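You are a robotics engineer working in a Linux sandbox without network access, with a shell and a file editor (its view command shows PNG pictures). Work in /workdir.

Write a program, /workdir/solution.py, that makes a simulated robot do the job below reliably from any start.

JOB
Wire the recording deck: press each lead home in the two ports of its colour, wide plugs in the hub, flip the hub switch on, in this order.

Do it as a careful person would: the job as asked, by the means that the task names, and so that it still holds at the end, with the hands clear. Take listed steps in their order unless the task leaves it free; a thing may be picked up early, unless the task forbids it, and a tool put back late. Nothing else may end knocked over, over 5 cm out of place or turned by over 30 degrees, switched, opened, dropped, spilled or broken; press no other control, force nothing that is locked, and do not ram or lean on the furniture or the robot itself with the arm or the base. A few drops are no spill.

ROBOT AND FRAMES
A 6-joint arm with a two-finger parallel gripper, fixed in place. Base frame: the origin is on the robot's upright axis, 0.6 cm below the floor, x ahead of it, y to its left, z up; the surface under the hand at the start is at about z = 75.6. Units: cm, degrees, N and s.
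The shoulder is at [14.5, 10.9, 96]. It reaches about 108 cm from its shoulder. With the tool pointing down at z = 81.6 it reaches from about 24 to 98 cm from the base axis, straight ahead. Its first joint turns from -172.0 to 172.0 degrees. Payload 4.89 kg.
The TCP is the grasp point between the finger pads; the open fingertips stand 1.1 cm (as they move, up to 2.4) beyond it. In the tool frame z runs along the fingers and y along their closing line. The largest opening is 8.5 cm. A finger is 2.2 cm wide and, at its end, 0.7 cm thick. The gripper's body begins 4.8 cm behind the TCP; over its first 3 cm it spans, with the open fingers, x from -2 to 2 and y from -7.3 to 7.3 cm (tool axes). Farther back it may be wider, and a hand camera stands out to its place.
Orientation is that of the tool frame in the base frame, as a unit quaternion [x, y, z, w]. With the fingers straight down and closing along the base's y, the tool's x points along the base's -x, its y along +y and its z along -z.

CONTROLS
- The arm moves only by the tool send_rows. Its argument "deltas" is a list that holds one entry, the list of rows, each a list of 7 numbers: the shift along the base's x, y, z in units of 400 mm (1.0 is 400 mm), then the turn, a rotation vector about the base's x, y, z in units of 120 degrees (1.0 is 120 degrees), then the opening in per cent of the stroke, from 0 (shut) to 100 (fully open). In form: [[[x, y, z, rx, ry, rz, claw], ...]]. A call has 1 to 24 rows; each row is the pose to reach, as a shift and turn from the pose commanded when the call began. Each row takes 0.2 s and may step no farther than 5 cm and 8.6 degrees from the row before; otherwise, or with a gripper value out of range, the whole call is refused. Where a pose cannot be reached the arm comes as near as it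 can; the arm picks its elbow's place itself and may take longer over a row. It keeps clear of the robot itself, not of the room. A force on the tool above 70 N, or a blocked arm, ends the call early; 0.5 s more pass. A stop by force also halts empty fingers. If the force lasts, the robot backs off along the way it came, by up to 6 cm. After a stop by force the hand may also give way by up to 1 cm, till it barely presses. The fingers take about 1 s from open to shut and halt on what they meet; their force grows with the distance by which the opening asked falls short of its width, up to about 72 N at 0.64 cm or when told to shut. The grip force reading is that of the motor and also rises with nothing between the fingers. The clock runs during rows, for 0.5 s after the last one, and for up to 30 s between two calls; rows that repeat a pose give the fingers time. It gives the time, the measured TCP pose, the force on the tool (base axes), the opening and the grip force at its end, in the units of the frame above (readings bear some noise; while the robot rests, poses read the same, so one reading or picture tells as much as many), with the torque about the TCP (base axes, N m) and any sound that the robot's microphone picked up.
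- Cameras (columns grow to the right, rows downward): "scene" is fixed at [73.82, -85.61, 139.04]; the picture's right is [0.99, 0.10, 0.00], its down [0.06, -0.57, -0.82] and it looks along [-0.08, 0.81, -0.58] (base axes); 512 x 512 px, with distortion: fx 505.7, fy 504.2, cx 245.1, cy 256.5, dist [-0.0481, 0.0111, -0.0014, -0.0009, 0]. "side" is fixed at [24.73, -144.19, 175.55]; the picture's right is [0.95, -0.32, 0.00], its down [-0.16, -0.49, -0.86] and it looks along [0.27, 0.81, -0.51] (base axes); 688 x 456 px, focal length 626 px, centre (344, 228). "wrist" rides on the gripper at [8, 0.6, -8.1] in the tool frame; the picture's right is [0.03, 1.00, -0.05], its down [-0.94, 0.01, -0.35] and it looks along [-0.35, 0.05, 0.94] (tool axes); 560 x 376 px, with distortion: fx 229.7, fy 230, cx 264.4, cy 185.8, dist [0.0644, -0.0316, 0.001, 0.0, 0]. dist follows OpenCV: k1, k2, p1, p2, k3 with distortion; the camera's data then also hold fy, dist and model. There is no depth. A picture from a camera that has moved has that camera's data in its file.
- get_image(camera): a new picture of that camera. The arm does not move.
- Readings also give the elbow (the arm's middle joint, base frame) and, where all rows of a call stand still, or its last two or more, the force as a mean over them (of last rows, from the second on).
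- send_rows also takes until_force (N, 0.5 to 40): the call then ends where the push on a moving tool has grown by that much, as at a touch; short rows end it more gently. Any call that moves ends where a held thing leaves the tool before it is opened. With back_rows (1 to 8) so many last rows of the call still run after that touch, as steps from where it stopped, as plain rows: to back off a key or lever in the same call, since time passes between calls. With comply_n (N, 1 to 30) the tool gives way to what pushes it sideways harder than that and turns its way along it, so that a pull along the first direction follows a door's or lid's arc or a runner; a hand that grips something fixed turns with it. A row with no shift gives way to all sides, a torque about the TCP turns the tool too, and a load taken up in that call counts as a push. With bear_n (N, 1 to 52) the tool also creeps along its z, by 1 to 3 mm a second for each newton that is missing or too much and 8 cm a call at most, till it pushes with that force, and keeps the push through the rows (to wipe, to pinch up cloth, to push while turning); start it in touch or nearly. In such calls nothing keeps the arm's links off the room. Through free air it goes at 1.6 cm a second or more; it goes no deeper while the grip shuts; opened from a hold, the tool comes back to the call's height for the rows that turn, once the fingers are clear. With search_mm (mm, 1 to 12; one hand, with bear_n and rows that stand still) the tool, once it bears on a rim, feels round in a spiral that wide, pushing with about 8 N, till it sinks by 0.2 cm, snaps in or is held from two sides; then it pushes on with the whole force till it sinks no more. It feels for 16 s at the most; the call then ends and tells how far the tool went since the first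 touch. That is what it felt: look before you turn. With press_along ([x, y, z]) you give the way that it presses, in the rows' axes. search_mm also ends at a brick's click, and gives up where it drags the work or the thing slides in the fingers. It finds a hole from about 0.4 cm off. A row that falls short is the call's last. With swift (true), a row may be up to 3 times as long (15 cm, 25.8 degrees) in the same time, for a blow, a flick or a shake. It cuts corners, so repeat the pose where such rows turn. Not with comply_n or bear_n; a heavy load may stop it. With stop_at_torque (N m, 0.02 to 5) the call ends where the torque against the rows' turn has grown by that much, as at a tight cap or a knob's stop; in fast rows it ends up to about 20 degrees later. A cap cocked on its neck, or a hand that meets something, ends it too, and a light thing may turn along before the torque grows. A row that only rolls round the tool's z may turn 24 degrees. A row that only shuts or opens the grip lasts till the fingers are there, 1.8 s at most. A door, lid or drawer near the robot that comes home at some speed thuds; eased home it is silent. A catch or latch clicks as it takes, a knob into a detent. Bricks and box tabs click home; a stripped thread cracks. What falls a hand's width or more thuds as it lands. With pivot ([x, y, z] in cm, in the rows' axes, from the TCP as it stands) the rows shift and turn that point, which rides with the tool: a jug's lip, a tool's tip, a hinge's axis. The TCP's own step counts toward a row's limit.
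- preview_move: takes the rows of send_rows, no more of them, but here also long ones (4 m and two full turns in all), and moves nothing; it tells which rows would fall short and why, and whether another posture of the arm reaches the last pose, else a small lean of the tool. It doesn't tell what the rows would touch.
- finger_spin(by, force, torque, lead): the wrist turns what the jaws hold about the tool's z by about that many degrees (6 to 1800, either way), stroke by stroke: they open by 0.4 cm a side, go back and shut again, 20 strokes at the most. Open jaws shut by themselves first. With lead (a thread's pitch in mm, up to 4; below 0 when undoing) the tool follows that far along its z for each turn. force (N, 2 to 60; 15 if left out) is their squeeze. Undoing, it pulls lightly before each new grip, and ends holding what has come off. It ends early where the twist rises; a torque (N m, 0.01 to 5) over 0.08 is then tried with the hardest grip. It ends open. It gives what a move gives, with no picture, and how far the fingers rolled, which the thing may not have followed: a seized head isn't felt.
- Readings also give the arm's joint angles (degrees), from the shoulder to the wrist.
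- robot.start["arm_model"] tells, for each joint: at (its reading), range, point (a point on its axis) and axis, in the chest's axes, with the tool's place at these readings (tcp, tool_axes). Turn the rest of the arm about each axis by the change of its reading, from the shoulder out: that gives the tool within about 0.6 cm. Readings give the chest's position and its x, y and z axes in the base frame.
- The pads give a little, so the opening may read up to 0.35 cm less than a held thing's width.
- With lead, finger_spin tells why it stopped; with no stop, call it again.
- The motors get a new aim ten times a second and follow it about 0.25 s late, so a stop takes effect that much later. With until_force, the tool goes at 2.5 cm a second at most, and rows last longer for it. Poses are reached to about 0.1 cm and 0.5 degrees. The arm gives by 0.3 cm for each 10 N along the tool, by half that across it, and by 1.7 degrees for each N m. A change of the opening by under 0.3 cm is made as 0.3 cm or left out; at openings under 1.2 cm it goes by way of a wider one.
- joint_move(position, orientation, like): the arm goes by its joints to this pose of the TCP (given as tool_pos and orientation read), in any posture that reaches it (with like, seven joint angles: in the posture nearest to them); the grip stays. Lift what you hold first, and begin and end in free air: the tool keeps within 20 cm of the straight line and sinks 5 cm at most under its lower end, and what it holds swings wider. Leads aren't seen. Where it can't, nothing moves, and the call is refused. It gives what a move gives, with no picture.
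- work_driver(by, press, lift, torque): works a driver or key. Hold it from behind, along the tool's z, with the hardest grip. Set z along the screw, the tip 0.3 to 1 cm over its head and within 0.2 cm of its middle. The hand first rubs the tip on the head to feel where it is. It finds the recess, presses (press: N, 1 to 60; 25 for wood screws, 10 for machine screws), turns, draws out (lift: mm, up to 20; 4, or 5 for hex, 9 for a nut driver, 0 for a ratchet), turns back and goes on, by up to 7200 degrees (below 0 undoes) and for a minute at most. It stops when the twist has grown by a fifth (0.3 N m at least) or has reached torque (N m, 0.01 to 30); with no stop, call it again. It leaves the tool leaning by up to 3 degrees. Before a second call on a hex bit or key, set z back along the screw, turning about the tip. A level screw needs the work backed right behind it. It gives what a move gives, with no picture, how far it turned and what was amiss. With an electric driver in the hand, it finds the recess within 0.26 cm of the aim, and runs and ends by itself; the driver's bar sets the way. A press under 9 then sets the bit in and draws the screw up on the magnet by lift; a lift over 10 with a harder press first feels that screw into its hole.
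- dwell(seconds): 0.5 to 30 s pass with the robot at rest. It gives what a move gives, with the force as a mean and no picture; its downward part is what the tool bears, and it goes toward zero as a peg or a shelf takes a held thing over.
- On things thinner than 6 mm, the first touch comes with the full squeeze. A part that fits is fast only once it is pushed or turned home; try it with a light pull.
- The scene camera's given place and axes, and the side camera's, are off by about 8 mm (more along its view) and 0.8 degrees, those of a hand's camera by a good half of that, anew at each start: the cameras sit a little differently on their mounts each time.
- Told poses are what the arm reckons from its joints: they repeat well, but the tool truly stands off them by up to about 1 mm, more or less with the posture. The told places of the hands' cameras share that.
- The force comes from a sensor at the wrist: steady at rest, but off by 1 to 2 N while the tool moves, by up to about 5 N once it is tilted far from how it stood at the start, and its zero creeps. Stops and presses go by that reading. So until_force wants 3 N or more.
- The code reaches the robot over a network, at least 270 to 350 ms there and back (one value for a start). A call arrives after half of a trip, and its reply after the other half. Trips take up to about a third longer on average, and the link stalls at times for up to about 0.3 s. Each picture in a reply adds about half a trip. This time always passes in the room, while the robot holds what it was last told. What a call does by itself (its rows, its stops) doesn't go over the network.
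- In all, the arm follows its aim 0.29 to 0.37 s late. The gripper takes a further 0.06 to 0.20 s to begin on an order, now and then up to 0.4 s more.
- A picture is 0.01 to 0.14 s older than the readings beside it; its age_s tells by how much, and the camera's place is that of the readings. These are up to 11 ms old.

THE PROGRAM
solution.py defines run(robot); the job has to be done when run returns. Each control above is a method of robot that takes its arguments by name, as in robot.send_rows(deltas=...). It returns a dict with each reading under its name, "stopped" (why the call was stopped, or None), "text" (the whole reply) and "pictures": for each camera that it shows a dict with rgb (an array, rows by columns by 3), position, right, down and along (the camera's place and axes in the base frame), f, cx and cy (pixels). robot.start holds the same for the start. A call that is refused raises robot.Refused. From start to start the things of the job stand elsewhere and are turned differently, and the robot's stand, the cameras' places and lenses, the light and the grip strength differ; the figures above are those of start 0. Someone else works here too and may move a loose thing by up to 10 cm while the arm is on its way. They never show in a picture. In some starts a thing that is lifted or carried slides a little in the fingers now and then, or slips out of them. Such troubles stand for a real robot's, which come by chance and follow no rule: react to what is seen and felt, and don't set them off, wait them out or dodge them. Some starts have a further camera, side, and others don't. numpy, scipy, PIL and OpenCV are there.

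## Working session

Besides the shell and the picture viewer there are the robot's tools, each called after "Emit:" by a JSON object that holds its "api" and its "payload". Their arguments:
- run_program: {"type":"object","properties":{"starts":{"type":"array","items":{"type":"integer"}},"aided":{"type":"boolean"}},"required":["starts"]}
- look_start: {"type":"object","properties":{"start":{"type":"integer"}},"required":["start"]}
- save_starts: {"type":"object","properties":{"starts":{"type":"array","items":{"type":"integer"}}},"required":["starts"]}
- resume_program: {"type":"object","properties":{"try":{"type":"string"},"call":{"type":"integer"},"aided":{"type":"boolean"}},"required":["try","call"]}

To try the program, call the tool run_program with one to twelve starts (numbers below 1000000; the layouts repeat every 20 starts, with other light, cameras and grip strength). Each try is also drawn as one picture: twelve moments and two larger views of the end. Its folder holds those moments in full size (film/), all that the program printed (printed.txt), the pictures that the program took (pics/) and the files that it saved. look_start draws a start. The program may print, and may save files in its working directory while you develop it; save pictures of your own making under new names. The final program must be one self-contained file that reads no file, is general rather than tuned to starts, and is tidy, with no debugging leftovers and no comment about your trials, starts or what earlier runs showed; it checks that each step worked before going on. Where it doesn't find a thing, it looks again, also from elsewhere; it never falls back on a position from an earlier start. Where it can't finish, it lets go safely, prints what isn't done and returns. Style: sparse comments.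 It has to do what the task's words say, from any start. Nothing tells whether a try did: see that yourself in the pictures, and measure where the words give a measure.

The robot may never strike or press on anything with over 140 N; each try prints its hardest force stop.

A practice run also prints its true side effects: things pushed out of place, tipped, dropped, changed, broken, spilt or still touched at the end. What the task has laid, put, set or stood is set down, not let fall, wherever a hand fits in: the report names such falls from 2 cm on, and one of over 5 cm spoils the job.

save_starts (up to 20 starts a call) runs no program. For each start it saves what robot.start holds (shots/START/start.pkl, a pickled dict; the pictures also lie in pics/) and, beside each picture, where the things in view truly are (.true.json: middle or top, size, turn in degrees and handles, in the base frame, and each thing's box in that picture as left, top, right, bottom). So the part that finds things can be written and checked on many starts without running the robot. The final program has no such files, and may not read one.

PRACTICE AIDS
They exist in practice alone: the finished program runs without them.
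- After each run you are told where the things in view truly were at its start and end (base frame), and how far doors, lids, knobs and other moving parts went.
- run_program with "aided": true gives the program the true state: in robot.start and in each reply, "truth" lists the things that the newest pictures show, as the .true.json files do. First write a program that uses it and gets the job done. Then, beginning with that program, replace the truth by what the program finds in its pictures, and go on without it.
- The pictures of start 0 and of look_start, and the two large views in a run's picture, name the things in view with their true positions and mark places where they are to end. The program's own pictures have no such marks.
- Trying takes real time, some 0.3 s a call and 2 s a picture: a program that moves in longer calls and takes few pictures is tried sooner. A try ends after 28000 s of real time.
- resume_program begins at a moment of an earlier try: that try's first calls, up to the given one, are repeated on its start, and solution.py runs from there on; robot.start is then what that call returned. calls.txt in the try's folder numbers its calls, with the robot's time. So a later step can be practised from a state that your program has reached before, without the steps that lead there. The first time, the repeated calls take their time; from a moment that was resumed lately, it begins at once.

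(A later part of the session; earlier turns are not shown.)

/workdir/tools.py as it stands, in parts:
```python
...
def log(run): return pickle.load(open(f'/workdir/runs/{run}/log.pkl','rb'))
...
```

```bash
cd /workdir && cat src/e_plugs.py; cat rp.py sm.py tools.py mkres.py ed.py rd.sh
```

```text
Kind = namedtuple("Kind", "name half_width half_height rounding tip tip_half_width")
WIDE = Kind("wide", 0.85, 0.45, 0.15, 1.0, 0.6)
NARROW = Kind("narrow", 0.65, 0.45, 0.15, 0.8, 0.42)
JACK = Kind("round", 0.6, 0.55, 0.33, 1.5, 0.18)
BARREL = Kind("round", 0.6, 0.55, 0.33, 1.0, 0.25)
LEADS = {"red": (WIDE, NARROW), "orange": (JACK, JACK), "yellow": (WIDE, NARROW),
         "green": (WIDE, NARROW), "blue": (BARREL, BARREL), "white": (WIDE, NARROW)}
HUES = {"red": (-35, 13), "orange": (13, 34), "yellow": (34, 68), "green": (90, 165),
        "blue": (195, 250)}
BODY_HALF = 1.3
SLEEVE_END = -2.1

# A plug's frame lies in the middle of its body, x toward its metal tip.
Plug = namedtuple("Plug", "colour kind pose score")
Port = namedtuple("Port", "colour kind y")
# A lead's lane is the range of y that it takes up in front of the ports.
Lead = namedtuple("Lead", "colour plugs ends cord lane")


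def seat(port):
    return Pose((-BODY_HALF - 0.05, port.y, PORT_Z))


def on_ground(points):
    """The points of the plate, or of the table beside it, that lie under these."""
    x, y, _ = np.moveaxis(points, -1, 0)
    beside = (abs(y) > DECK_SIZE[1] / 2 + 0.2) | (x < NEAR_EDGE - 0.2)
    return np.stack([x, y, -DECK_THICK * beside], -1)


def flat(pose):
    return Pose(on_ground(pose.p), rot("z", pose.yaw))


def ramp(values, low, high):
    return np.clip((values - low) / (high - low), 0, 1)


def paint(view, points, mask=None):
    """Marks the convex outline of these points in a mask of the view's size."""
    mask = np.zeros(view.rgb.shape[:2], np.uint8) if mask is None else mask
    pixels = np.clip(view.project(points).reshape(-1, 2), -2000, 2000)
    return cv2.fillConvexPoly(mask, cv2.convexHull(np.round(pixels * 4).astype(np.int32)), 1, shift=2)


def background(image, size):
    small = np.clip(image * 50, 0, 255).astype(np.uint8)[::4, ::4]
    return cv2.resize(cv2.medianBlur(small, size), image.shape[1::-1]).astype(np.float32) / 50


def table_colour(view):
    rim = deck_outline(1.2) - (FACE_FROM_MIDDLE, 0, DECK_THICK)
    rim = rim[seen(view, rim)]
    return np.median(sample(view.balanced, view.project(rim)), 0) if len(rim) else np.ones(3)


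def read_colours(view):
    """Adds to the view, for each colour, how surely (member) and strongly (tint) pixels show it."""
    hx, hy = DECK_SIZE[0] / 2 + FACE_FROM_MIDDLE - 1.5, DECK_SIZE[1] / 2 - 0.7
    plate = lattice(np.linspace(-hx, 0, 28), np.linspace(-hy, hy, 64), 0).reshape(-1, 3)
    plate = plate[(plate - view.pose.p) @ view.pose.R[:, 2] > 1]
    on_plate = paint(view, plate) > 0
    rgb = cv2.GaussianBlur(view.rgb, (0, 0), 0.6) + 1
    bare = on_plate & (view.clear > 0)
    view.balanced = rgb = rgb / np.median(rgb[bare][::7], 0)
    hue = (cv2.cvtColor(rgb, cv2.COLOR_RGB2HSV)[..., 0] + 60) % 360 - 60
    high, low = rgb.max(-1), rgb.min(-1)
    vivid = (high - low) / np.sqrt(high + 0.1)

    shade = rgb / high[..., None]
    table = table_colour(view)
    around = background(np.where(on_plate[..., None], table, rgb), 11) + 0.01
    away = np.minimum(*(np.abs(shade - tone / tone.max(-1, keepdims=True)).max(-1) for tone in (table, around)))
    inside = paint(view, np.vstack([plate, plate + (5, 0, 0)])) > 0
    unlike_table = np.where(inside, 1, ramp(away, 0.1, 0.2)).astype(np.float32)

    view.member, view.tint = {}, {}
    for colour, (first, last) in HUES.items():
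        level = 0.25 if colour == "green" else 0.4
        in_band = ramp(hue, first - 3, first + 3) * ramp(hue, last + 3, last - 3)
        view.member[colour] = in_band * ramp(vivid, 0.7 * level, 1.3 * level) * unlike_table
        view.tint[colour] = in_band * (high - low)
    window = np.ones((int(3.6 * view.focal[0] / max(view.pose.p[2] - 3, 8)),) * 2, np.uint8)
    ground = np.maximum(background(np.where(bare, low, 1), 31), cv2.morphologyEx(low, cv2.MORPH_OPEN, window))
    pale = ramp(low / high, 0.64, 0.76)
    view.member["white"] = ramp(low / np.maximum(ground, 0.7), 1.35, 1.85) * pale * unlike_table
    view.tint["white"] = low
    view.lead = np.clip(sum(view.member.values()), 0, 1)
    strength = np.where(view.member["white"] > 0.1, low - ground, high - low)
    view.thin = view.lead * ramp(strength / (cv2.dilate(strength, np.ones((5, 5))) + 1e-3), 0.35, 0.6)
    view.free = view.clear
    return view


def label_colour(views, place):
    """The colour of the label at this place, from the view that faces it best."""
    spots = place + lattice(0, (-0.9, 0, 0.9), (-0.9, 0.9)).reshape(-1, 3)
    views = [v for v in views if seen(v, spots, 4).all()]
    views.sort(key=lambda v: np.linalg.norm(v.pose.p - place))
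    rgb = np.median([sample(v.balanced, v.project(spots)) for v in views[:3]], (0, 1))
    hue, saturation, _ = cv2.cvtColor(np.float32([[rgb]]), cv2.COLOR_RGB2HSV)[0, 0]
    if saturation < 0.37:
        return "white"
    hue = (hue + 60) % 360 - 60
    return min(HUES, key=lambda colour: max(HUES[colour][0] - hue, hue - HUES[colour][1]))


def box(x0, x1, half_y, half_z):
    return lattice((x0, x1), (-half_y, half_y), (-half_z, half_z)).reshape(-1, 3)


def plug_parts(kind, grow=0.0):
    """Corners of the body, the sleeve with the start of the cord, and the metal tip."""
    return (box(-BODY_HALF - grow, BODY_HALF + grow, kind.half_width + grow, kind.half_height + grow),
            box(SLEEVE_END - 0.5, -BODY_HALF, 0.33 + grow, 0.3 + grow),
            box(BODY_HALF, BODY_HALF + kind.tip + grow, kind.tip_half_width + grow, 0.22 + grow))


def within(pixels, corners):
    hull = cv2.convexHull(corners.astype(np.float32))[:, 0]
    edge, arm = np.roll(hull, -1, 0) - hull, pixels[:, None] - hull
    side = edge[:, 0] * arm[..., 1] - edge[:, 1] * arm[..., 0]
    return (side >= 0).all(1) | (side <= 0).all(1)


def silhouette(plug, view):
    """Points on the plug's outline in this view and their outward normals, in its own frame."""
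    kind, pose = plug.kind, plug.pose
    eye = pose.inv()(view.pose.p)
    core = plug_parts(kind, -kind.rounding)[0]
    ring = core[cv2.convexHull(view.project(pose(core)).astype(np.float32), returnPoints=False)[:, 0]]
    edges = np.roll(ring, -1, 0) - ring
    normals = np.cross(edges, ring - eye)
    spans = np.linalg.norm(normals, axis=1)
    normals *= (np.sign((normals * ring).sum(1)) / spans)[:, None]
    counts = np.round(spans / np.linalg.norm(eye) / 0.15).astype(int)
    index = np.repeat(np.arange(len(ring)), counts)
    share = np.concatenate([(np.arange(n) + 0.5) / max(n, 1) for n in counts])[:, None]
    normals = normals[index]
    points = ring[index] + share * edges[index] + kind.rounding * normals

    body, sleeve = (view.project(pose(part)) for part in plug_parts(kind, 0.05)[:2])
    beyond = view.project(pose(points + 0.1 * normals))
    keep = ~within(beyond, sleeve)
    flank = np.cross((1, 0, 0), eye) / np.hypot(*eye[1:])
    flanks = np.repeat([flank, -flank], 4, 0)
    xs = np.tile(np.linspace(-1.55, -2.0, 4), 2)[:, None]
    cone = xs * (1, 0, 0) + (0.36 + 0.11 * (xs + BODY_HALF)) * flanks
    shown = ~within(view.project(pose(cone + 0.1 * flanks)), body)
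    return np.vstack([points[keep], cone[shown]]), np.vstack([normals[keep], flanks[shown]])


def find_edges(plug, view, reach):
    """Outline points with the pixels where the plug's colour ends, the normals and what is visible."""
    points, normals = silhouette(plug, view)
    pixels = view.project(plug.pose(points))
    outward = (view.project(plug.pose(points + 0.05 * normals)) - pixels) / 0.05
    scale = np.linalg.norm(outward, axis=1, keepdims=True)
    outward /= scale
    span = max(reach * scale.mean(), 2.0)
    steps = np.arange(-span - 3, span + 3.01, 0.25)
    line = pixels[:, None] + steps[:, None] * outward[:, None]
    tint = sample(view.tint[plug.colour], line)
    fall = -ndimage.gaussian_filter1d(tint, 2, axis=1, order=1, mode="nearest") * 4
    inner, outer = np.roll(tint, 7, 1), np.roll(tint, -10, 1)
    if plug.colour == "white":
        ends = outer < inner * np.where(np.roll(sample(view.member["white"], line), -10, 1) < 0.5, 0.85, 0.7)
    else:
        member = sample(view.member[plug.colour], line)
        ends = (np.roll(member, 6, 1) > 0.5) & (outer < 0.5 * inner)
        fall *= 1 - 0.8 * np.roll(member, -12, 1)
    merit = fall * ends * (np.abs(steps) <= span) * np.exp(-0.5 * (steps / span) ** 2)
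    merit *= (fall >= np.roll(fall, 1, 1)) & (fall > np.roll(fall, -1, 1))
    best, rows = merit.argmax(1), np.arange(len(points))
    visible = sample(view.free, pixels) > 0.9
    found = visible & (merit[rows, best] > 0.025)
    return points[found], line[rows, best][found], outward[found], visible.sum()


def fit_plug(plug, views, prior, spread, reaches=(0.3, 0.2, 0.12)):
    """Fits the plug to its outlines near a prior pose (spread: cm and degrees in its own axes).

    The score of the result is the share of the visible outline that was met."""
    spread = np.r_[spread[:3], np.radians(spread[3:])]
    start = prior.inv() * plug.pose
    x = np.r_[start.p, cv2.Rodrigues(start.R)[0].ravel()]
    for reach in reaches:
        edges = [find_edges(plug, view, reach) for view in views]

        def misses(x):
            pose = prior * Pose(x[:3], rotvec(x[3:]))
            return np.concatenate([((view.project(pose(points)) - pixels) * outward).sum(1)
                                   for view, (points, pixels, outward, _) in zip(views, edges)])

        first = misses(x)
        slopes = np.array([misses(x + 1e-3 * e) - first for e in np.eye(6)]).T / 1e-3
        change = np.zeros(6)
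        for scale in (reach * 8, reach * 5, 0.5):
            weights = 1 / (1 + ((first + slopes @ change) / scale) ** 2) / 0.8 ** 2
            change = -np.linalg.solve(slopes.T * weights @ slopes + np.diag(spread ** -2.0),
                                      slopes.T * weights @ first + x / spread ** 2)
        x = x + change
        met = np.exp(-0.5 * ((first + slopes @ change) / 0.8) ** 2).sum()
        plug = plug._replace(pose=prior * Pose(x[:3], rotvec(x[3:])),
                             score=met / (sum(e[3] for e in edges) + 5))
    return plug


def coverage(plug, views, points):
    """How well these points of the plug show its colour; other leads in front count by half."""
    total = weight = 0
    for view in views:
        pixels = view.project(plug.pose(points))
        own, free = sample(view.member[plug.colour], pixels), sample(view.free, pixels)
        hidden = sample(view.lead, pixels) - own
        total += (free * (own + 0.1 * hidden)).sum()
        weight += (free * (1 - 0.7 * hidden)).sum()
    return (total + 0.5) / (weight + 1)


def body_points(kind):
    return lattice(np.linspace(-1.1, 1.1, 7), np.linspace(-1, 1, 5) * (kind.half_width - 0.15),
                   kind.half_height - 0.2).reshape(-1, 3)


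def refine_lying(plug, views):
    """Refines a plug that lies on the deck and scores how well it explains the views."""
    views = [v for v in views if seen(v, plug.pose(body_points(plug.kind))).mean() > 0.5]
    if not views:
        return plug._replace(score=0.0)
    plug = fit_plug(plug, views, flat(plug.pose).shifted(z=plug.kind.half_height), (0.5, 0.5, 0.1, 4, 4, 15))
    body = coverage(plug, views, body_points(plug.kind))
    sleeve = coverage(plug, views, lattice(np.linspace(-1.5, -2.5, 6), 0, 0))
    ahead = coverage(plug, views, lattice(BODY_HALF + plug.kind.tip + np.linspace(0.3, 0.9, 4), 0, 0))
    level = flat(plug.pose).shifted(z=plug.kind.half_height)
    if plug.pose.p[2] < level.p[2] + 0.2:
        plug = plug._replace(pose=level)
    around = coverage(plug, views, lattice((-2, -1, 0, 1), (-1.3, 1.3), 0).reshape(-1, 3))
    score = (0.3 + 0.7 * plug.score) * body * (0.4 + 0.6 * sleeve) * (1 - 0.15 * ahead) * (1 - 0.7 * around ** 3)
    return plug._replace(score=score)


CELL = 0.1
MAP_X, MAP_Y = np.arange(-34, 0.01, CELL), np.arange(-46, 36.01, CELL)


def on_map(image, points):
    return sample(image, (points[..., 1::-1] - (MAP_Y[0], MAP_X[0])) / CELL)


def top_maps(views):
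    """For each colour, the deck seen from above; the steepest views count most."""
    cells = on_ground(lattice(MAP_X, MAP_Y, 0)) + (0, 0, 0.6)
    sums = {colour: [0, 1e-4] for colour in LEADS}
    for view in views:
        pixels, sight = view.project(cells), cells - view.pose.p
        weight = sample(view.free, pixels) * (sight[..., 2] ** 2 / (sight ** 2).sum(-1)) ** 3
        lead = sample(view.lead, pixels)
        for colour, pair in sums.items():
            own = sample(view.member[colour], pixels)
            pair[0] += weight * (own + 0.04 * (lead - own))
            pair[1] += weight * (1 - 0.85 * (lead - own))
    return {colour: (total / weight).astype(np.float32) for colour, (total, weight) in sums.items()}


def plug_guesses(top, colour, kind):
    """The poses at which a template of body and sleeve matches a top map best."""
    i, j = np.nonzero(cv2.blur(top, (9, 9))[::2, ::2] > 0.6)
    spots = on_ground(lattice(MAP_X, MAP_Y, 0)[2 * i, 2 * j]) + (0, 0, kind.half_height)
    spots = spots[on_map(cv2.blur(top, (61, 61)), spots) < 0.6]
    w = kind.half_width
    zones = [(1.0, lattice(np.linspace(-1.15, 1.15, 6), (0.15 - w, 0, w - 0.15), 0)),
             (0.4, lattice((-1.6, -1.9, -2.2, -2.5), 0, 0)),
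             (-0.3, lattice((-1, -0.35, 0.35, 1), (-w - 0.3, w + 0.3), 0)),
             (-0.2, lattice((-1.75, -2.1), (-0.7, 0.7), 0)),
             (-0.2, lattice((1.7, BODY_HALF + kind.tip + 0.4), (0.1 - w, 0, w - 0.1), 0))]
    yaws = np.arange(-180, 180, 10)
    turns = rot("z", yaws[:, None])
    scores = np.zeros((len(spots), len(yaws)))
    for weight, zone in zones if len(spots) else ():
        turned = np.einsum("aij,kj->aki", turns, zone.reshape(-1, 3))
        scores += weight * on_map(top, spots[:, None, None] + turned).mean(-1)
    guesses = []
    while len(guesses) < 6 and scores.max(initial=0) > 0.6:
        k, a = np.unravel_index(scores.argmax(), scores.shape)
        if len(guesses) > 1 and scores[k, a] < 0.75 * guesses[1].score:
            break
        guesses.append(Plug(colour, kind, Pose(spots[k], turns[a]), scores[k, a]))
        scores[np.ix_(np.linalg.norm(spots - spots[k], axis=1) < 0.85, abs(wrap(yaws - yaws[a])) < 45)] = 0
    return guesses


def overlap(one, two):
    inside = np.abs(two.pose.inv()(one.pose(body_points(one.kind))))
    return np.mean((inside[:, 0] < BODY_HALF) & (inside[:, 1] < two.kind.half_width))


def find_plugs(views, tops, ports):
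    """The loose plugs that belong into these ports, as far as the views show them."""
    plugs = []
    for colour in LEADS:
        kinds = [port.kind for port in ports if port.colour == colour]
        found = {}
        for kind in set(kinds):
            fits = [refine_lying(guess, views) for guess in plug_guesses(tops[colour], colour, kind)]
            found[kind] = [plug for plug in fits if plug.score > 0.35] + [None]

        def worth(choice):
            clash = len(choice) == 2 and max(overlap(*choice), overlap(*choice[::-1]))
            return sum(plug.score - 0.25 for plug in choice) - 1.5 * clash

        choices = [[plug for plug in pick if plug] for pick in product(*(found[k] for k in kinds))]
        plugs += max(choices, key=worth)
    return plugs


def distance_to(places, points):
    return cKDTree(places[:, :2]).query(points[..., :2])[0]


def find_lead(colour, top, plugs):
    """A lead as its top map shows it, or None; thick places stand in for plugs that weren't found."""
    cells = lattice(MAP_X, MAP_Y, 0.3)
    cord = (top > 0.4) & (cv2.blur(top, (45, 45)) < 0.6)
    pieces = ndimage.label(cv2.dilate(np.uint8(cord), np.ones((15, 15))))[0]
    sizes = np.bincount(pieces[cord & (cells[..., 0] > -26)], minlength=1)
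    if sizes.max() < 200:
        return None
    cord &= np.isin(pieces, np.flatnonzero(sizes > 0.25 * sizes.max()))
    plugs = [plug for plug in plugs if plug.colour == colour]
    thickness = cv2.blur(np.float32(cord), (13, 13))
    ends = [plug.pose.p for plug in plugs] or cells[thickness > 0.9 * thickness.max()]
    ys = np.r_[cells[cord & (cells[..., 0] > -16)][:, 1], np.array(ends)[:, 1]]
    return Lead(colour, plugs, np.array(ends), cells[cord][::3], np.percentile(ys, (1, 99)))
from tools import *
import sys,time,glob
class Stop(Exception): pass
class Replay:
    class Refused(Exception): pass
    def __init__(s,run,upto=10**9):
        s.L=log(run); s.start=s.L[0][2]; s.i=0; s.upto=upto
    def get(s,i):
        r=dict(s.L[i][2])
        if r.get('pictures'): r['pictures']={c:{**p,'rgb':cv2.imdecode(p['rgb'],1)} for c,p in r['pictures'].items()}
        return r
    def __getattr__(s,name):
        def call(**kw):
            s.i+=1
            if s.i>s.upto or s.i>=len(s.L): raise Stop
            assert s.L[s.i][0]==name,(s.i,name,s.L[s.i][0])
            return s.get(s.i)
        return call
exec(open('/workdir/solution.py').read())
_D['notes']=sys.stdout; _D['save']=False
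def sheet(run,kind,n,lo=0,hi=10**9,scale=1,every=1):
    fs=[f for f in sorted(glob.glob(f'/workdir/runs/{run}/d*.jpg')) if any(k in f for k in kind.split()) and lo<=int(f.split('/')[-1][1:5])<=hi][::every]
    ims=[]
    for f in fs:
        im=np.array(Image.open(f)); im=cv2.resize(im,None,fx=scale,fy=scale,interpolation=cv2.INTER_AREA)
        if 'round' not in f: cv2.putText(im,f.split('/')[-1][1:5],(3,12),0,.4,(255,255,255))
        ims.append(im)
    return grid(ims,n)
import os,re
def setup(run):
    R=Replay(run); arm=Arm.__new__(Arm); arm.latched=0; c=f'/workdir/runs/{run}/cal.pkl'
    C=pickle.load(open(c,'rb')); arm.mount_fix=Pose(*C['fix']); arm.told_mount=Pose(*C['told']); NV=7 if int(run[:3])>15 else 4
    ports=[Port(k,LEADS[k][int(abs(y)>HUB_HALF)],y) for k,y in C['ports']]
    deck=Deck(Pose(),ports)
    def view(i):
        n,p,Rm,seated=[f for f in C['frames'] if f[0]<=i+2*NV-2][-1]
        deck.frame=arm.frame=Pose(p,Rm); deck.seated={ports[k] for k in seated}
        r=R.get(i); v=View(r['pictures']['wrist']); arm.reply=[x[2] for x in R.L[:i] if 'opening' in x[2]][-1]; v.gap=arm.reply['opening']; return arm.place(v)
    rounds=[int(x) for x in re.findall(r'round \d+ call (\d+)',open(f'/workdir/runs/{run}/notes.txt').read())]
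    view.all=lambda c:[view(i) for i in range(c-2*NV+2,c+1,2)]
    return R,arm,deck,view,rounds
def stack(*ims):
    o=np.zeros((sum(i.shape[0] for i in ims),max(i.shape[1] for i in ims),3),np.uint8); y=0
    for i in ims: o[y:y+i.shape[0],:i.shape[1]]=i; y+=i.shape[0]
    return o
import sys,glob,re
def summary(d):
    t=open(d+'/notes.txt').read(); out=[]
    for r in re.split(r'\nround ',t)[1:]:
        call=r.split()[2]; m=re.search(r'-> (\w+) (\w+)(.*)',r)
        if not m: out.append(f'{call}:end'); continue
        s=m[1][0]+m[2][0].upper()
        if m[1]=='move': s+=f"{float(m[3].strip(' []').split()[1]):.0f}"
        g=re.search(r'grasp cost (\S+) firm (\w+) body (\w+)',r)
        if g: s+=('' if g[2]=='True' else 'b' if g[3]=='True' else 'c')+(f'{float(g[1]):.1f}' if float(g[1])>.7 else '')
        if 'PART' in r: s+='P'
        if 'snap' in r: s+='+'
        if re.search(r'jab.*snap',r): s+='J'
        if 'pop' in r: s+='POP'
        if 'search' in r: s+='S'
        if ' lever ' in r: s+='L'
        if 'flip True' in r: s+='f'
        if 'rolled' in r: s+='R'
        if 'blocked' in r: s+='K'
        if 'snagged' in r: s+='G'
        if 'rise stopped' in r: s+='^'
        if 'thud' in r: s+='THUD'
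        if re.search(r'carried.*stopped',r): s+='#'
        if 'aside' in r: s+='>'
        if 'FAILED' in r:
            last=[l.split()[0] for l in r.split('FAILED')[0].strip().split('\n') if l.split()[0] not in('aside','carried')][-1]
            s=f'{call}:{s}!{last}'
        elif '+' not in s: s=f'{call}:{s}'
        out.append(s)
    print(d.split('/')[-1],' '.join(out),'EXC' if 'Traceback' in t else '',open(d+'/printed.txt').read().strip()[-80:])
import os
for d in sorted(glob.glob(f'/workdir/runs/{sys.argv[1]}*'),key=lambda d:int(d.split('start')[-1])):
    if os.path.exists(d+'/notes.txt'): summary(d)
import pickle, numpy as np, cv2, json
from PIL import Image
def start(i): return pickle.load(open(f'/workdir/shots/{i}/start.pkl','rb'))
def grid(ims,n):
    h=max(i.shape[0] for i in ims); w=max(i.shape[1] for i in ims)
    r=(len(ims)+n-1)//n
    o=np.zeros((r*h,n*w,3),np.uint8)
    for k,i in enumerate(ims):
        if i.ndim==2: i=np.dstack([i]*3)
        o[k//n*h:k//n*h+i.shape[0],k%n*w:k%n*w+i.shape[1]]=i
    return o
def up(i,s): return cv2.resize(i,None,fx=s,fy=s,interpolation=cv2.INTER_CUBIC)
def save(i,n): Image.fromarray(i).save('/workdir/tmp/'+n+'.png')
def K(p): return np.array([[p['f'],0,p['cx']],[0,p.get('fy',p['f']),p['cy']],[0,0,1.]])
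def Rc(p): return np.array([p['right'],p['down'],p['along']],float)
def ray(p,uv):
    n=cv2.undistortPoints(np.array(uv,float).reshape(-1,1,2),K(p),np.array(p.get('dist',np.zeros(5)),float)).reshape(-1,2)
    return np.c_[n,np.ones(len(n))]@Rc(p)
def onz(p,uv,z):
    d=ray(p,uv); o=np.array(p['position']); return o+d*((z-o[2])/d[:,2:3])
def log(run): return pickle.load(open(f'/workdir/runs/{run}/log.pkl','rb'))
def pics(L,c='wrist'): return [r['pictures'][c] for n,k,r in L[1:] if c in r.get('pictures',{})]
def u8(x): return np.clip(np.nan_to_num(x),0,255).astype(np.uint8)
# mkres.py EXPERIMENT|- ROUNDS run:call ...   (resume with call-1)
import sys,pickle,re,subprocess,numpy as np
from tools import log
exp,rounds=sys.argv[1],int(sys.argv[2]); S={}
for spec in sys.argv[3:]:
    run,c=spec.split(':'); c=int(c); C=pickle.load(open(f'runs/{run}/cal.pkl','rb')); L=log(run)
    n,p,R,seated=[f for f in C['frames'] if f[0]==c][0]
    latched=int(re.search(rf'call {c} .*latched (\d+)',open(f'runs/{run}/notes.txt').read())[1])
    S[L[c-1][2]['time']]=dict(at=list(L[c-1][2]['tool_pos']),frame=(p.tolist(),R.tolist()),fix=[a.tolist() for a in C['fix']],told=[a.tolist() for a in C['told']],ports=[(k,float(y)) for k,y in C['ports']],
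        seated=seated,latched=latched,levels=[{k:int(v) for k,v in d.items()} for d in C['levels'][c]],home=(list(L[0][2]['tool_pos']),list(L[0][2]['orientation'])))
subprocess.run(['./build.sh','dev'])
open('solution.py','a').write(f'''
DEV_ROUNDS = {rounds}
_S = {S!r}
def experiment(job):
    if job.wire_all(): print('switch', job.switch_on())
def _run(robot):
    s = _S[min(_S, key=lambda t: abs(t - robot.start['time']) / 20 + np.linalg.norm(np.subtract(_S[t]['at'], robot.start['tool_pos'])))]
    arm = Arm.__new__(Arm); arm.robot = robot; arm.reply = robot.start
    arm.aim = arm.measured(); arm.gap = robot.start['opening']; arm.latched = s['latched']
    arm.home = Pose(s['home'][0], Rotation.from_quat(s['home'][1]).as_matrix())
    arm.frame, arm.mount_fix, arm.told_mount = Pose(*s['frame']), Pose(*s['fix']), Pose(*s['told'])
    ports = [Port(k, LEADS[k][int(abs(y) > HUB_HALF)], y) for k, y in s['ports']]
    job = Job(arm, Deck(arm.frame, ports)); job.deck.seated = {{ports[k] for k in s['seated']}}
    job.levels, job.shifts = map(Counter, s['levels'])
    register(job); experiment(job)
''' + (open(f'src/{exp}.py').read() if exp!='-' else ''))
def rep(name,old,new,count=1):
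    p=f'/workdir/src/{name}.py'; s=open(p).read()
    assert old in s,('missing',old[:60])
    open(p,'w').write(s.replace(old,new,count))
def span(name,first,until,new):
    p=f'/workdir/src/{name}.py'; s=open(p).read()
    a=s.index(first); b=s.index(until,a+1) if until else len(s)
    open(p,'w').write(s[:a]+new+s[b:])
#!/bin/sh
# rd.sh run call : one round's notes
awk -v c="$2" '/^round /{p=($4==c)} p' /workdir/runs/$1/notes.txt | grep -v '^   [wnr][A-Z](' | cut -c1-${3:-150}
```

```bash
cd /workdir && python sm.py 031; python sm.py 026; cat pu.py lv.py; ls runs | tail -50
```

```text
031_start0 45:mG22!landed 66:mG22 98:mB-26 130:mO-26 162:mW-22f 191:mG12f nG+J wG+J 287:mY17f wY+J nY+J 384:mR-0f wR+J nR0.7P+L 499:tW 525:mW-14 557:mW-6f  
031_start1 45:mG21f 74:mB-26 106:mO-26 138:mR-6!pinch 154:mR-6!pinch 170:mR-6!pinch 186:mR-6!pinch 202:mR-6!pinch 218:mR-6!pinch 234:mR-6!pinch nW+J wW+J 317:rO>!shut wG+J 378:nG0.9!shut nG+J 435:mY21f wY+J nY+J 532:mR6f wR+J nR+L rO+J rO+J  
031_start4 45:mG26f 74:mB-26 106:mO-26 138:mW-14 170:mG12 202:nGL!@reversed wG+L nG+L 378:dB 400:mY16f 430:nYL!@reversed wY+J nY+L 592:mR-2f nR+LK wR+J wW+J nW1.1+J 769:dB 791:rOb2.5> rO+J rO+L rB+L rB1.0P+J 987:end  
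031_start7 45:mG24!shut 69:mG24!landed 90:mG24!shut 113:mG24!shut 137:mG24!shut 161:mG24f 191:mB-26 223:mB-26!shut 249:mB-26 281:mO-25 313:mW-12!shut 336:mG13  
031_start14 45:mG26f 75:mO26 107:mO-16 139:mB-26 171:mO-27 203:mW-15 235:mG12 nG+J wG+J 334:mY23f wY+J 398:nYL!@reversed nY+L 527:nRL!@reversed wW+J nW+J rO1.5+J rO+J rB+L 795:rBc3.2> 823:rB>!shut 850:rB0.8P>!shut 881:rB>!shut rB+ 945:dB wR+J 1000:nRK!@shut 1041:nRc3.0> 1069:nRLK#!@reversed 1166:dB 1188:dB 1210:nRLK!@reversed 1294:dB 1316:dB 1338:nR1.8LK!@reversed  one: a narrow red plug is not in its port.
Not done: the hub is not switched on.
031_start16 45:mG26f 75:mB-26 107:mO-26 139:mW-16 171:mR-6f 201:mG12 nG+J wG+J 300:mY23f wY+J nY+J nR+J wR+J wW+J nW+J 530:rOb2.3> rO+J 592:rOb2.2> rO+J rB+ rB+J 723:end  
031_start17 45:mG26f 74:mB-26 106:mO-26 138:mW-15 169:mG12 nG+J wG+J 268:mY22f 298:wYc3.0> wY+J 360:nYL!@reversed 444:nYL!@reversed 528:dB 550:nY1.6L!@reversed 633:nYb3.0> 660:nYL!@reversed 743:dB 765:nY2.8L!@reversed 848:nYc3.1> 876:nY1.4L!@reversed 959:nYc3.0> 987:nY2.2L!@reversed 1070:dB 1092:nYb3.6> 1119:nYb2.7> 1146:nYb3.1> 1173:nYb2.7> 1200:nYb2.7> 1227:nYb2.5> 1254:nYb2.8> 1281:nYL!@reversed 1365:nYL!@reversed 1448:nYc3.2> 1475:nYc3.5> 1503:nY1.8L!@reversed  one: a narrow red plug is not in its port.
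Not done: the hub is not switched on.
031_start18 45:mG26f 74:mB-26 106:mO-26 138:mW-16 170:mG12 nG+J wG+J 268:mY16f nY+J wY+J 363:mR-2f nR+J wR+J wW+J nW+J 529:rOc3.9> rO+J rO+J 628:rB  
031_start19 45:mG26f 75:mB-26 107:mO-26 139:mW-15 171:mG12 nG+J wG+J 270:mY23f wY+J nY+J 367:mR-3f nR+J wR+J wW+J nW+J 531:rOb2.4> rO+J 593:rOb2.8> rO+J rB+J rBP+J 727:end  
031_start22 45:mG26f 75:mB-26 106:mO-25 138:mW-14 170:mG12 nG+J wG+J 269:mY22f wY+J nY+J 366:mR-2f nR+JK wR+J wW+J nW+J rO+J rO+J rB+J 634:rBc2.9> 662:rBc2.9> rB0.8P+J 728:dB 749:dB 770:dB 791:end  
026_start0 45:mG22 76:mB-27 107:mO-27 138:mW-22f 166:mG12!shut 189:mG12!shut 212:mG12!shut 235:mG12f nG+J wG+J 331:mY17f 360:wYb2.3> nY+J wY+J 454:mR-0f wR+J nRP+J 554:nW!landed 576:nW2.0P!landed 601:mW-10 632:tW 658:wW1.2P!landed 683:wW2.3P!landed 705:mW-10 736:nWb2.6> wW+J 797:tW!shut 821:tW!shut 844:tW!shut 867:tW!shut 890:end  one: a round blue plug is not in its port.
Not done: the hub is not switched on.
026_start1 45:mG21f 74:mB-27 105:mO-26 136:mW-16 wG+J 201:nG0.9!shut nG+J 258:mY21f wY+J nY+J 354:mR6f wR+J 419:nRL!shut 500:nRL!shut nR1.4+L 639:wWL!shut nW+J 753:wWL!shut 837:wW0.7L!shut wW1.9+JS 960:rOb2.6> rO+J rO+J 1057:rB!landed rB+J 1113:rBS!shut 1164:rBc3.0> rB+L 1253:dB 1274:dB 1295:end  
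026_start3 45:mG26f 74:mB-27 105:mO-27 136:mW-16 167:mG12 nG+J wG+J 265:mY21!shut 288:mY21f wY+J nY+J 384:mR0f nR+L wR+J wW+J nW+J 562:rOb2.3> rO+J rO+L rB+J rBP+J 768:end  
026_start4 45:mG26f 74:mB-27 105:mR-27f 134:mW-16 165:mG12 196:nGL!shut wG+J nG+L wW+J nW+J 424:mO-1 455:mY22f wY+J nY+L 566:mR26 rOP+L 660:dB rO+J 716:rBL!shut rB+L 843:rBP!landed 868:rB1.7P!shut 895:rB1.1P>!shut 926:rB1.4PL!shut 1011:rBb2.0> 1038:rBP!landed 1063:rB2.0P!landed 1088:rB1.8PL!shut 1175:dB 1197:rBL!shut 1281:end  one: a narrow red plug is not in its port.
Not done: the hub is not switched on.
026_start7 45:mG24!shut 68:mG25!shut 91:mG24!shut 114:mG24!shut 137:mG24!shut 160:mG24!shut 183:mG24!shut 206:mG24!shut 229:mG25!shut 252:mG24!shut 275:mB-27 306:mO-27 337:mW-12!shut 360:nGTHUD#!shut wG1.1P+J nG+J 458:nWb2.7> nW+J wW+J 552:mY24!shut 575:mY23!shut 598:mY22!shut 621:mY22 wYP+J nY1.6+L 740:mR-0!shut 763:mR-0!shut 786:mR0G 812:mR-0G 838:mR-2f 868:end  one: a narrow red plug is not in its port.
Not done: the hub is not switched on.
026_start14 45:mG26f 74:mO26 106:mB-27 137:mO-27!shut 160:mO-27 191:mW-16 222:mG12 nG+J wG+J 320:mY23f wY+J nY+J 416:nR!shut wW+J nW+J 527:rOb3.0> rO+J 589:rO!landed 611:rO1.5!landed 633:rO2.5P!landed 658:rO2.4!landed 680:rO1.5!landed 702:rOb2.8!landed 724:rO2.7P!landed 749:rO3.1!landed 772:rO2.7!landed 794:rOb3.4!landed 816:rOb3.7> rO+L wR+J 937:end  one: a narrow red plug is not in its port.
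Not done: the hub is not switched on.
026_start15 45:mG20f 73:mB-27 104:mO-27 135:mW-16f 163:mW-24f wG+J nG+J 257:mW-11 288:mR-10f 318:mY20f nY+J wYP+J nR+J wR+J 484:mW-12 wW+J nW+J 583:rOb2.3> rO+J 646:rOSL!shut 709:rO1.1P>!shut 740:rOL 816:aGL rB+J rB+J 943:end  
026_start16 45:mG26f 74:mB-27 105:mO-27 136:mW-15 167:mR-4f 196:mG12 nG+J wG+J 294:mY22f wY+J nY+J nR+J wR+J wW+J nW+J rO+J 559:rO1.7!landed 581:rO2.0!landed 603:rO2.8!landed 625:tO!landed 646:rO2.9!landed 670:rOb3.1!landed 694:rO!close 713:rOb4.3!shut 738:rO1.9!landed 760:rO1.9#!shut 786:rO1.3!landed 808:rO2.3!landed 830:rO3.3!landed 852:rOb3.4> 881:end  one: a round blue plug is not in its port.
Not done: the hub is not switched on.
import sys,glob,re,numpy as np
num=lambda s:[float(x) for x in s.split()]
for d in sorted(glob.glob(f'/workdir/runs/{sys.argv[1]}*'),key=lambda d:int(d.split('start')[-1])):
    print(d.split('/')[-1])
    for r in re.split(r'\nround ',open(d+'/notes.txt').read())[1:]:
        m=re.search(r'-> (\w+) (\w+) to (\S+)',r); st=re.findall(r'\n      ((?:jab )?-?\d\.\d\d) \[(.*?)\] \[(.*?)\](.*)',r)
        if not m or not st: continue
        lv=re.findall(r'lever (-?\d+) \[(.*?)\] \[(.*?)\] P (-?\d+)(.*)',r); sh=re.search(r'shift \[.*?\] \[(.*?)\]',r)
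        if len(sys.argv)>2 and not lv: continue
        y=float(m[3]); s=num(sh[1]) if sh else [0,0,0]
        print(f' {m[1][0]}{m[2][0].upper()}{y:.0f}',' '.join('j'*('jab' in a[0])+f'{num(a[1])[0]:.1f}:{-num(a[2])[0]:.0f}' for a in st[-4:] if abs(num(a[2])[0])>2),'+' if 'snap' in st[-1][3] else '',
          f'L{sum(l[0]=="0" for l in lv)} {lv[-1][0]} P{max(int(l[3]) for l in lv)}'+('+' if 'snap' in lv[-1][4] else '!') if lv else '',f's{s[0]-s[2]*y/27:.1f}',end=' |')
    print()
import sys,glob,re,os
for d in sorted(glob.glob(f'/workdir/runs/{sys.argv[1]}*'),key=lambda d:int(d.split('start')[-1])):
    if not os.path.exists(d+'/notes.txt'): continue
    for r in re.split(r'\nround ',open(d+'/notes.txt').read())[1:]:
        if '@open' not in r and ' lever ' not in r: continue
        m=re.search(r'-> (\w+) (\w+) (?:to )?(\S+)',r); out=[]
        st=re.findall(r'\n      (?:jab )?-?\d\.\d\d \[(.*?)\] \[(.*?)\]',r)
        for l in r.split('\n'):
            k=re.match(r'\s+@(open|down).*?(?:plug \[(.*?)\] yaw (\S+) tilt (\S+))?$',l)
            if k and k[2]: out.append(f'{k[1][0]}:z{float(k[2].split()[2]):.1f} y{k[3]} t{k[4]}')
            k=re.match(r'\s+lever (\S+) .* P (\S+)(.*)',l)
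            if k and ('snap' in k[3] or k[1]=='-18'): out.append(f'L{k[1]} P{k[2]}'+'+'*('snap' in k[3])+' |')
        print(d.split('start')[-1],r.split()[2],m[1][0]+m[2][0].upper(),m[3],'F',[round(float(x)) for x in st[-1][1].split()] if st else '',' '.join(out[:6]))
015_start1
015_start3
015_start4
015_start5
015_start6
015_start7
015_start8
016_start0
017_start0
018_start0
018_start1
018_start13
018_start3
018_start4
018_start7
018_start8
018_start9
019_start4
020_start3
021_start4
022_start3
023_start4
024_start3
025_start3
026_start0
026_start1
026_start14
026_start15
026_start16
026_start3
026_start4
026_start7
027_start3
028_start4
029_start3
030_start3
031_start0
031_start1
031_start14
031_start16
031_start17
031_start18
031_start19
031_start22
031_start4
031_start7
032_start3
033_start4
034_start4
035_start17
```

```bash
cd /workdir && python lv.py 031 | cut -c1-220; python pu.py 031 | cut -c1-200 | head -120
```

```text
0 448 nR 27.5 F [-10, -1, 2] o:z2.4 y0 t0 d:z2.4 y0 t0 L-9 P9+ |
1 597 nR 27.5 F [-11, 0, 1] o:z2.4 y11 t2 d:z2.4 y11 t2 L-9 P19+ |
4 202 nG 14.5 F [-9, -1, 2] o:z0.4 y-14 t0 d:z0.4 y-14 t0 L-18 P21 | o:z0.4 y-6 t0 d:z0.4 y-6 t0 L-18 P3 |
4 286 wG 8.5 F [-9, -1, 2] o:z2.3 y-0 t-1 d:z2.3 y-0 t-1 L-12 P11+ |
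4 334 nG 14.5 F [-8, 1, 1] o:z2.3 y0 t1 d:z2.3 y0 t1 L-6 P8+ |
4 430 nY 21.0 F [-8, 1, 1] o:z0.4 y-4 t0 d:z0.4 y-4 t0 L-18 P-1 | o:z0.4 y-3 t0 d:z0.4 y-3 t0 L-18 P1 |
4 547 nY 21.0 F [-8, 1, 2] o:z2.3 y0 t0 d:z2.3 y0 t0 L-9 P11+ |
4 621 nR 27.5 F [-7, 0, 1] o:z2.3 y2 t0 d:z2.3 y2 t0 L-12 P13+ |
4 853 rO -20.5 F [-9, 1, 3] o:z2.4 y0 t-1 d:z2.4 y0 t-1 L-12 P20+ |
4 901 rB -27.2 F [-7, 0, 2] L-15 P17+ |
14 398 nY 21.0 F [-10, -1, 0] o:z0.4 y32 t0 d:z0.4 y32 t0 L-18 P31 | o:z0.4 y27 t0 d:z0.4 y27 t0 L-18 P3 |
14 482 nY 21.0 F [-11, -1, 3] o:z2.3 y-0 t0 d:z2.3 y-0 t0 L-6 P13+ |
14 527 nR 27.5 F [-10, -2, 2] o:z1.7 y10 t17 d:z1.7 y10 t17 L-18 P61 | o:z0.4 y42 t0 d:z0.5 y39 t6 L-18 P9 |
14 747 rB -27.2 F [-7, -1, 2] L-15 P14+ |
14 1000 nR 27.5 F [-10, -2, 3] o:z0.4 y45 t0 d:z0.6 y45 t9
14 1069 nR 27.5 F [-11, -2, 3] o:z0.4 y33 t0 d:z0.4 y33 t0 L-18 P46 | o:z0.4 y32 t0 d:z0.4 y31 t0 L-18 P18 |
14 1210 nR 27.5 F [-10, -2, 3] o:z0.4 y31 t0 d:z0.4 y31 t0 L-18 P33 | o:z0.4 y32 t0 d:z0.5 y28 t4 L-18 P10 |
14 1338 nR 27.5 F [-9, 0, 1] o:z0.4 y36 t0 d:z0.4 y36 t0 L-18 P57 | o:z0.4 y30 t0 d:z0.4 y30 t0 L-18 P5 |
17 360 nY 21.0 F [-8, -1, 3] o:z0.5 y29 t0 d:z0.5 y29 t0 L-18 P12 | o:z0.5 y23 t0 d:z0.5 y23 t0 L-18 P10 |
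17 444 nY 21.0 F [-7, 0, 1] o:z0.5 y24 t0 d:z0.5 y24 t0 L-18 P3 | o:z0.5 y22 t0 d:z0.5 y22 t0 L-18 P11 |
17 550 nY 21.0 F [-8, -1, 2] o:z1.7 y3 t21 d:z1.7 y3 t21 L-18 P25 | o:z1.7 y-1 t22 d:z1.7 y-1 t22 L-18 P6 |
17 660 nY 21.0 F [-8, 0, 2] o:z1.7 y2 t21 d:z1.7 y2 t21 L-18 P26 | o:z1.7 y-1 t23 d:z1.7 y-1 t23 L-18 P19 |
17 765 nY 21.0 F [-8, -1, 2] o:z0.8 y32 t12 d:z0.8 y32 t12 L-18 P16 | o:z0.8 y24 t13 d:z0.8 y24 t13 L-18 P9 |
17 876 nY 21.0 F [-7, 0, 1] o:z0.8 y21 t13 d:z0.8 y21 t13 L-18 P45 | o:z0.8 y19 t13 d:z0.8 y19 t13 L-18 P11 |
17 987 nY 21.0 F [-8, -1, 2] L-18 P7 | L-18 P2 | o:z0.8 y17 t14 d:z0.8 y17 t14 L-18 P63 |
17 1281 nY 21.0 F [-8, -2, 1] L-18 P21 | L-18 P3 | o:z0.8 y16 t14 d:z0.8 y16 t14 L-18 P59 |
17 1365 nY 21.0 F [-8, 0, 2] L-18 P38 | o:z0.8 y17 t14 d:z0.8 y17 t14 L-18 P4 | o:z0.8 y13 t14 d:z0.8 y13 t14
17 1503 nY 21.0 F [-8, 0, 2] o:z1.7 y1 t23 d:z1.7 y1 t23 L-18 P10 | o:z1.6 y-0 t24 d:z1.6 y-0 t24 L-18 P12 |
031_start0
 nG14 -0.4:5 j0.2:3 +  s0.0 | wG8 -0.6:3 -0.4:8 +  s0.0 | wY5 -0.5:4 -0.3:10 j0.2:2 +  s0.0 | nY21 -0.4:5 j0.2:2 +  s0.0 | wR2 -0.6:3 -0.3:9 j0.2:3 +  s0.0 | nR28 0.4:8 0.6:11 0.8:10  L1 -9 P13+ s1.1 
031_start1
 nW-14 -0.3:5 j0.2:7 +  s0.0 | wW-8 -0.6:4 -0.4:10 j0.0:4 +  s0.0 | wG8 -0.6:5 -0.5:10 j0.1:4 +  s0.0 | nG14 -0.5:7 j0.1:5 +  s0.0 | wY5 -0.6:6 -0.4:11 j0.0:3 +  s0.0 | nY21 -0.7:3 -0.5:8 j0.1:3 +  s0
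031_start4
 nG14 0.3:3 0.4:9 0.6:9  L3 -18 P42! s1.5 | wG8 0.2:6 0.3:10 0.7:9  L1 -12 P13+ s1.1 | nG14 -0.5:6 0.2:9 0.4:8  L1 -6 P8+ s0.8 | nY21 -0.5:7 0.2:7 0.4:8  L3 -18 P61! s1.3 | wY5 -0.7:6 -0.5:10 +  s0.2 
031_start7

031_start14
 nG14 -0.7:3 -0.5:7 +  s0.0 | wG8 -0.6:4 -0.4:8 j0.2:2 +  s0.0 | wY5 -0.6:3 -0.4:7 j0.1:4 +  s0.0 | nY21 -0.3:11 0.2:9 0.5:10  L3 -18 P63! s1.1 | nY21 0.2:7 0.3:12 0.6:11  L1 -6 P13+ s0.8 | nR28 -0.5:
031_start16
 nG14 -0.5:6 j0.0:6 +  s0.0 | wG8 -0.6:5 -0.5:10 +  s0.0 | wY5 -0.7:3 -0.5:9 j-0.0:3 +  s0.0 | nY21 -0.5:5 j0.1:5 +  s0.0 | nR28 -0.4:4 j0.1:4 +  s0.0 | wR2 -0.7:3 -0.4:11 +  s0.0 | wW-8 -0.6:5 j0.1:3
031_start17
 nG14 -0.5:8 +  s0.0 | wG8 -0.6:2 -0.3:7 j0.4:-2 +  s0.4 | wY5 -0.6:5 -0.4:10 +  s0.0 | nY21 -0.2:9 0.6:5 0.7:8  L3 -18 P15! s2.0 | nY21 0.3:5 0.4:8 0.7:7  L3 -18 P13! s2.1 | nY21 -0.5:6 0.3:8 0.5:8  
031_start18
 nG14 -0.5:7 j0.1:2 +  s0.0 | wG8 -0.6:6 -0.4:8 j0.1:3 +  s0.0 | nY21 -0.5:5 +  s0.0 | wY5 -0.6:5 j0.1:5 +  s0.0 | nR28 -0.5:6 j0.1:3 +  s0.0 | wR2 -0.7:3 -0.5:7 j0.1:3 +  s0.0 | wW-8 -0.6:4 -0.5:7 j0
031_start19
 nG14 -0.5:8 j-0.0:6 +  s0.0 | wG8 -0.6:6 -0.4:10 j0.1:7 +  s0.0 | wY5 -0.7:4 -0.5:10 j-0.0:6 +  s-0.0 | nY21 -0.5:6 j0.0:6 +  s0.0 | nR28 -0.5:8 j0.0:3 +  s0.0 | wR2 -0.7:5 -0.5:10 j-0.1:7 +  s-0.0 |
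031_start22
 nG14 -0.4:6 j0.1:7 +  s0.0 | wG8 -0.6:3 -0.3:7 j0.0:8 +  s0.0 | wY5 -0.6:4 -0.4:9 j0.0:3 +  s0.0 | nY21 -0.5:7 j0.0:6 +  s0.0 | nR28 -0.4:7 j0.1:7 +  s0.0 | wR2 -0.6:5 j0.0:5 +  s0.0 | wW-8 -0.6:5 -0
```

```bash
cd /workdir && cat src/x14.py; cat runs/035_start17/notes.txt | cut -c1-150 | head -70; python - <<'E'
from tools import *
L=log('035_start17')
for n,k,r in L:
    if r.get('truth'):
        for t in r['truth']: print({a:b for a,b in t.items() if a!='box'})
        break
E
```

```text
def _tell(self, port, s):
    arm = self.arm
    r = arm.listen(arm.robot.get_image(camera='wrist')); t = ''; ref = []
    for q in r['truth']:
        P = arm.frame.inv()(q['centre'])
        if q['name'] == f'{port.kind.name} {port.colour} plug' and abs(P[1] - port.y) < 4:
            t = f"plug {P - (0, port.y, 0)} yaw {(q['yaw'] - arm.frame.yaw) % 180 - 90:.0f} tilt {q['tilt'] - 90}"
        elif 'plug' in q['name'] and port.colour not in q['name'] and abs(P[1] - port.y) < 9: ref.append(P[0])
    print(s, f"t{arm.reply['time'] % 100:.1f}", arm.pose((-1.1, 0, 2.41)) - (0, port.y, 0), arm.force.round(0), leverage(arm), arm.reply['opening'], extra(arm.reply, 18), t, f'ref {np.mean(ref):.2f}')
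def push2(self, home, tip):
    arm = self.arm
    port = min(self.deck.ports, key=lambda p: abs(p.y - home.p[1]))
    hold = home.inv() * seat(port)
    latched = arm.latched
    def go(x, y, z):
        arm.move(home.shifted(x, y, z), step=0.1, rest=2)
        d = arm.pose.p - home.p
        return f'{d[0]:.2f}:{-arm.force[0]:.1f}'
    for y, z in ((0, 0), (-0.12, 0), (0.12, 0), (0, -0.2), (0, 0.2)):
        out = []
        for x in np.arange(-0.7, 0.3, 0.15):
            out.append(go(x, y, z))
            if arm.force[0] < -5.5: break
        print('in', y, z, *out); _tell(self, port, '   ')
        print('   out', *[go(x - k, y, z) for k in (0.2, 0.4, 0.6, 0.8)]); go(-1.2, y, z)
    depth = -0.1
    go(-0.4, 0, 0)
    for z in (-0.25, -0.5, -0.75, -1.0, -1.25):
        go(depth, 0, z); depth += 0.2; go(depth, 0, z); _tell(self, port, f'z {z}')
        if arm.latched > latched: break
    else: print('   out', *[go(depth - k, 0, 0) for k in (0.2, 0.4, 0.6, 0.8, 1, 1.2)])
    raise LookupError
Hand.push = push2
def experiment(job):
    job.read_leads(job.overview()); job.step()
frame [79.43 20.16 76.08] 10.7 [ 7.2   0.3  -7.37] b-27.19 o-20.49 w-14.49 w-8.49 o-5.09 b-1.71 r1.70 y5.10 g8.50 g14.50 y20.99 r27.48
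  shift [ 0.2   0.   -0.16] [ 0.15  0.   -0.08] 34 32
  plan 2.4 B[-31,-23]2 O[-28,-21]2 R[-12,-2]2 W[-20,-11]2 Y[5,25]1
   narrow [-8.29 23.78  0.45] 48 score 0.85 grasp 0.0 cost 0.0
  -> narrow yellow to 21.0
   close [ 0.02  0.   -0.  ] 0 0.87
   grasp cost 0.00 firm True body True gap 2.34 [-0.45  0.    0.22] skew 0 lean 8 z 0.45 true [-0.1   0.03  0.08] -180 tilt 90
   landed [-0.    0.01 -0.  ] 
   shut 1.28 83.8 
   carried [-0.41 -0.52 -0.8 ] 1.32 
   held [ 0.01  0.02 -0.01] pitch 0.7 score 0.71 kept 0.69 true [-0.07  0.01  0.12] -180 tilt 90
Traceback (most recent call last):
  File "solution.py", line 1922, in run
    try: _run(robot)
         ~~~~^^^^^^^
  File "solution.py", line 1940, in _run
    register(job); experiment(job)
                   ~~~~~~~~~~^^^^^
  File "solution.py", line 1976, in experiment
    job.read_leads(job.overview()); job.step()
                                    ~~~~~~~~^^
  File "solution.py", line 1702, in step
    done = self.advance(lead, any(touch(lead, other) > 0.5 for other in leads if other is not lead))
  File "solution.py", line 1689, in advance
    if self.wire(plug, port, grasp):
       ~~~~~~~~~^^^^^^^^^^^^^^^^^^^
  File "solution.py", line 1618, in wire
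    if self.press(port, hold, search) or arm.move(arm.pose.shifted(x=-2.5), step=0.4, until_force=11):
       ~~~~~~~~~~^^^^^^^^^^^^^^^^^^^^
  File "solution.py", line 1392, in press
    return self.push(home, port.kind.tip)
           ~~~~~~~~~^^^^^^^^^^^^^^^^^^^^^
  File "solution.py", line 1973, in push2
    raise LookupError
LookupError

{'name': 'red lead', 'centre': [67.3, 9.2, 76.4], 'corners': [[76.1, 13.0, 76.6], [72.9, 15.5, 76.6], [60.9, 5.9, 76.3], [62.9, 3.3, 76.3]], 'top_z': 76.6}
{'name': 'wide red plug', 'centre': [74.7, 16.3, 76.6], 'size': [1.7, 0.9, 4.4], 'yaw': -65.0, 'tilt': 90, 'foot_top_z': [76.2, 77.1]}
{'name': 'narrow red plug', 'centre': [77.6, 14.2, 76.6], 'size': [1.3, 0.9, 4.2], 'yaw': -50.0, 'tilt': 90, 'foot_top_z': [76.2, 77.1]}
{'name': 'yellow lead', 'centre': [64.0, 28.5, 77.2], 'corners': [[75.5, 24.6, 78.5], [66.1, 40.4, 76.6], [57.4, 26.9, 76.5], [59.7, 23.9, 76.5]], 'top_z': 78.5}
{'name': 'wide yellow plug', 'centre': [77.4, 25.0, 78.6], 'size': [1.7, 0.9, 4.4], 'yaw': 101.0, 'tilt': 90, 'foot_top_z': [78.1, 79.0]}
{'name': 'narrow yellow plug', 'centre': [67.0, 42.0, 76.6], 'size': [1.3, 0.9, 4.2], 'yaw': 149.0, 'tilt': 90, 'foot_top_z': [76.2, 77.1]}
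{'name': 'green lead', 'centre': [65.5, 29.8, 77.4], 'corners': [[73.6, 34.0, 78.5], [58.7, 31.3, 76.4], [59.2, 26.8, 76.4], [74.8, 27.9, 78.5]], 'top_z': 78.5}
{'name': 'wide green plug', 'centre': [76.8, 28.3, 78.5], 'size': [1.7, 0.9, 4.4], 'yaw': 101.0, 'tilt': 91, 'foot_top_z': [78.0, 79.0]}
{'name': 'narrow green plug', 'centre': [75.5, 34.3, 78.5], 'size': [1.3, 0.9, 4.2], 'yaw': 98.0, 'tilt': 91, 'foot_top_z': [78.0, 79.0]}
{'name': 'white lead', 'centre': [64.9, 1.9, 76.5], 'corners': [[73.2, 7.0, 76.7], [57.7, 3.2, 76.5], [58.3, -1.0, 76.4], [74.2, -0.6, 76.6]], 'top_z': 76.8}
{'name': 'wide white plug', 'centre': [75.2, 7.3, 76.6], 'size': [1.7, 0.9, 4.4], 'yaw': -81.0, 'tilt': 89, 'foot_top_z': [76.1, 77.1]}
{'name': 'narrow white plug', 'centre': [76.1, -0.1, 76.6], 'size': [1.3, 0.9, 4.2], 'yaw': -75.0, 'tilt': 90, 'foot_top_z': [76.2, 77.1]}
{'name': 'orange lead', 'centre': [69.1, -7.5, 76.5], 'corners': [[78.1, -6.8, 76.7], [76.8, -2.3, 76.7], [62.1, -7.8, 76.7], [63.0, -11.5, 76.7]], 'top_z': 76.8}
{'name': 'round orange plug', 'centre': [79.0, -1.7, 76.7], 'size': [1.2, 1.1, 4.9], 'yaw': -73.0, 'tilt': 90, 'foot_top_z': [76.2, 77.3]}
{'name': 'round orange plug', 'centre': [80.1, -5.7, 76.7], 'size': [1.2, 1.1, 4.9], 'yaw': -63.0, 'tilt': 90, 'foot_top_z': [76.2, 77.3]}
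{'name': 'blue lead', 'centre': [67.3, -10.0, 76.4], 'corners': [[75.7, -5.3, 76.7], [59.8, -9.3, 76.4], [60.9, -13.2, 76.4], [76.4, -11.3, 76.7]], 'top_z': 76.7}
```

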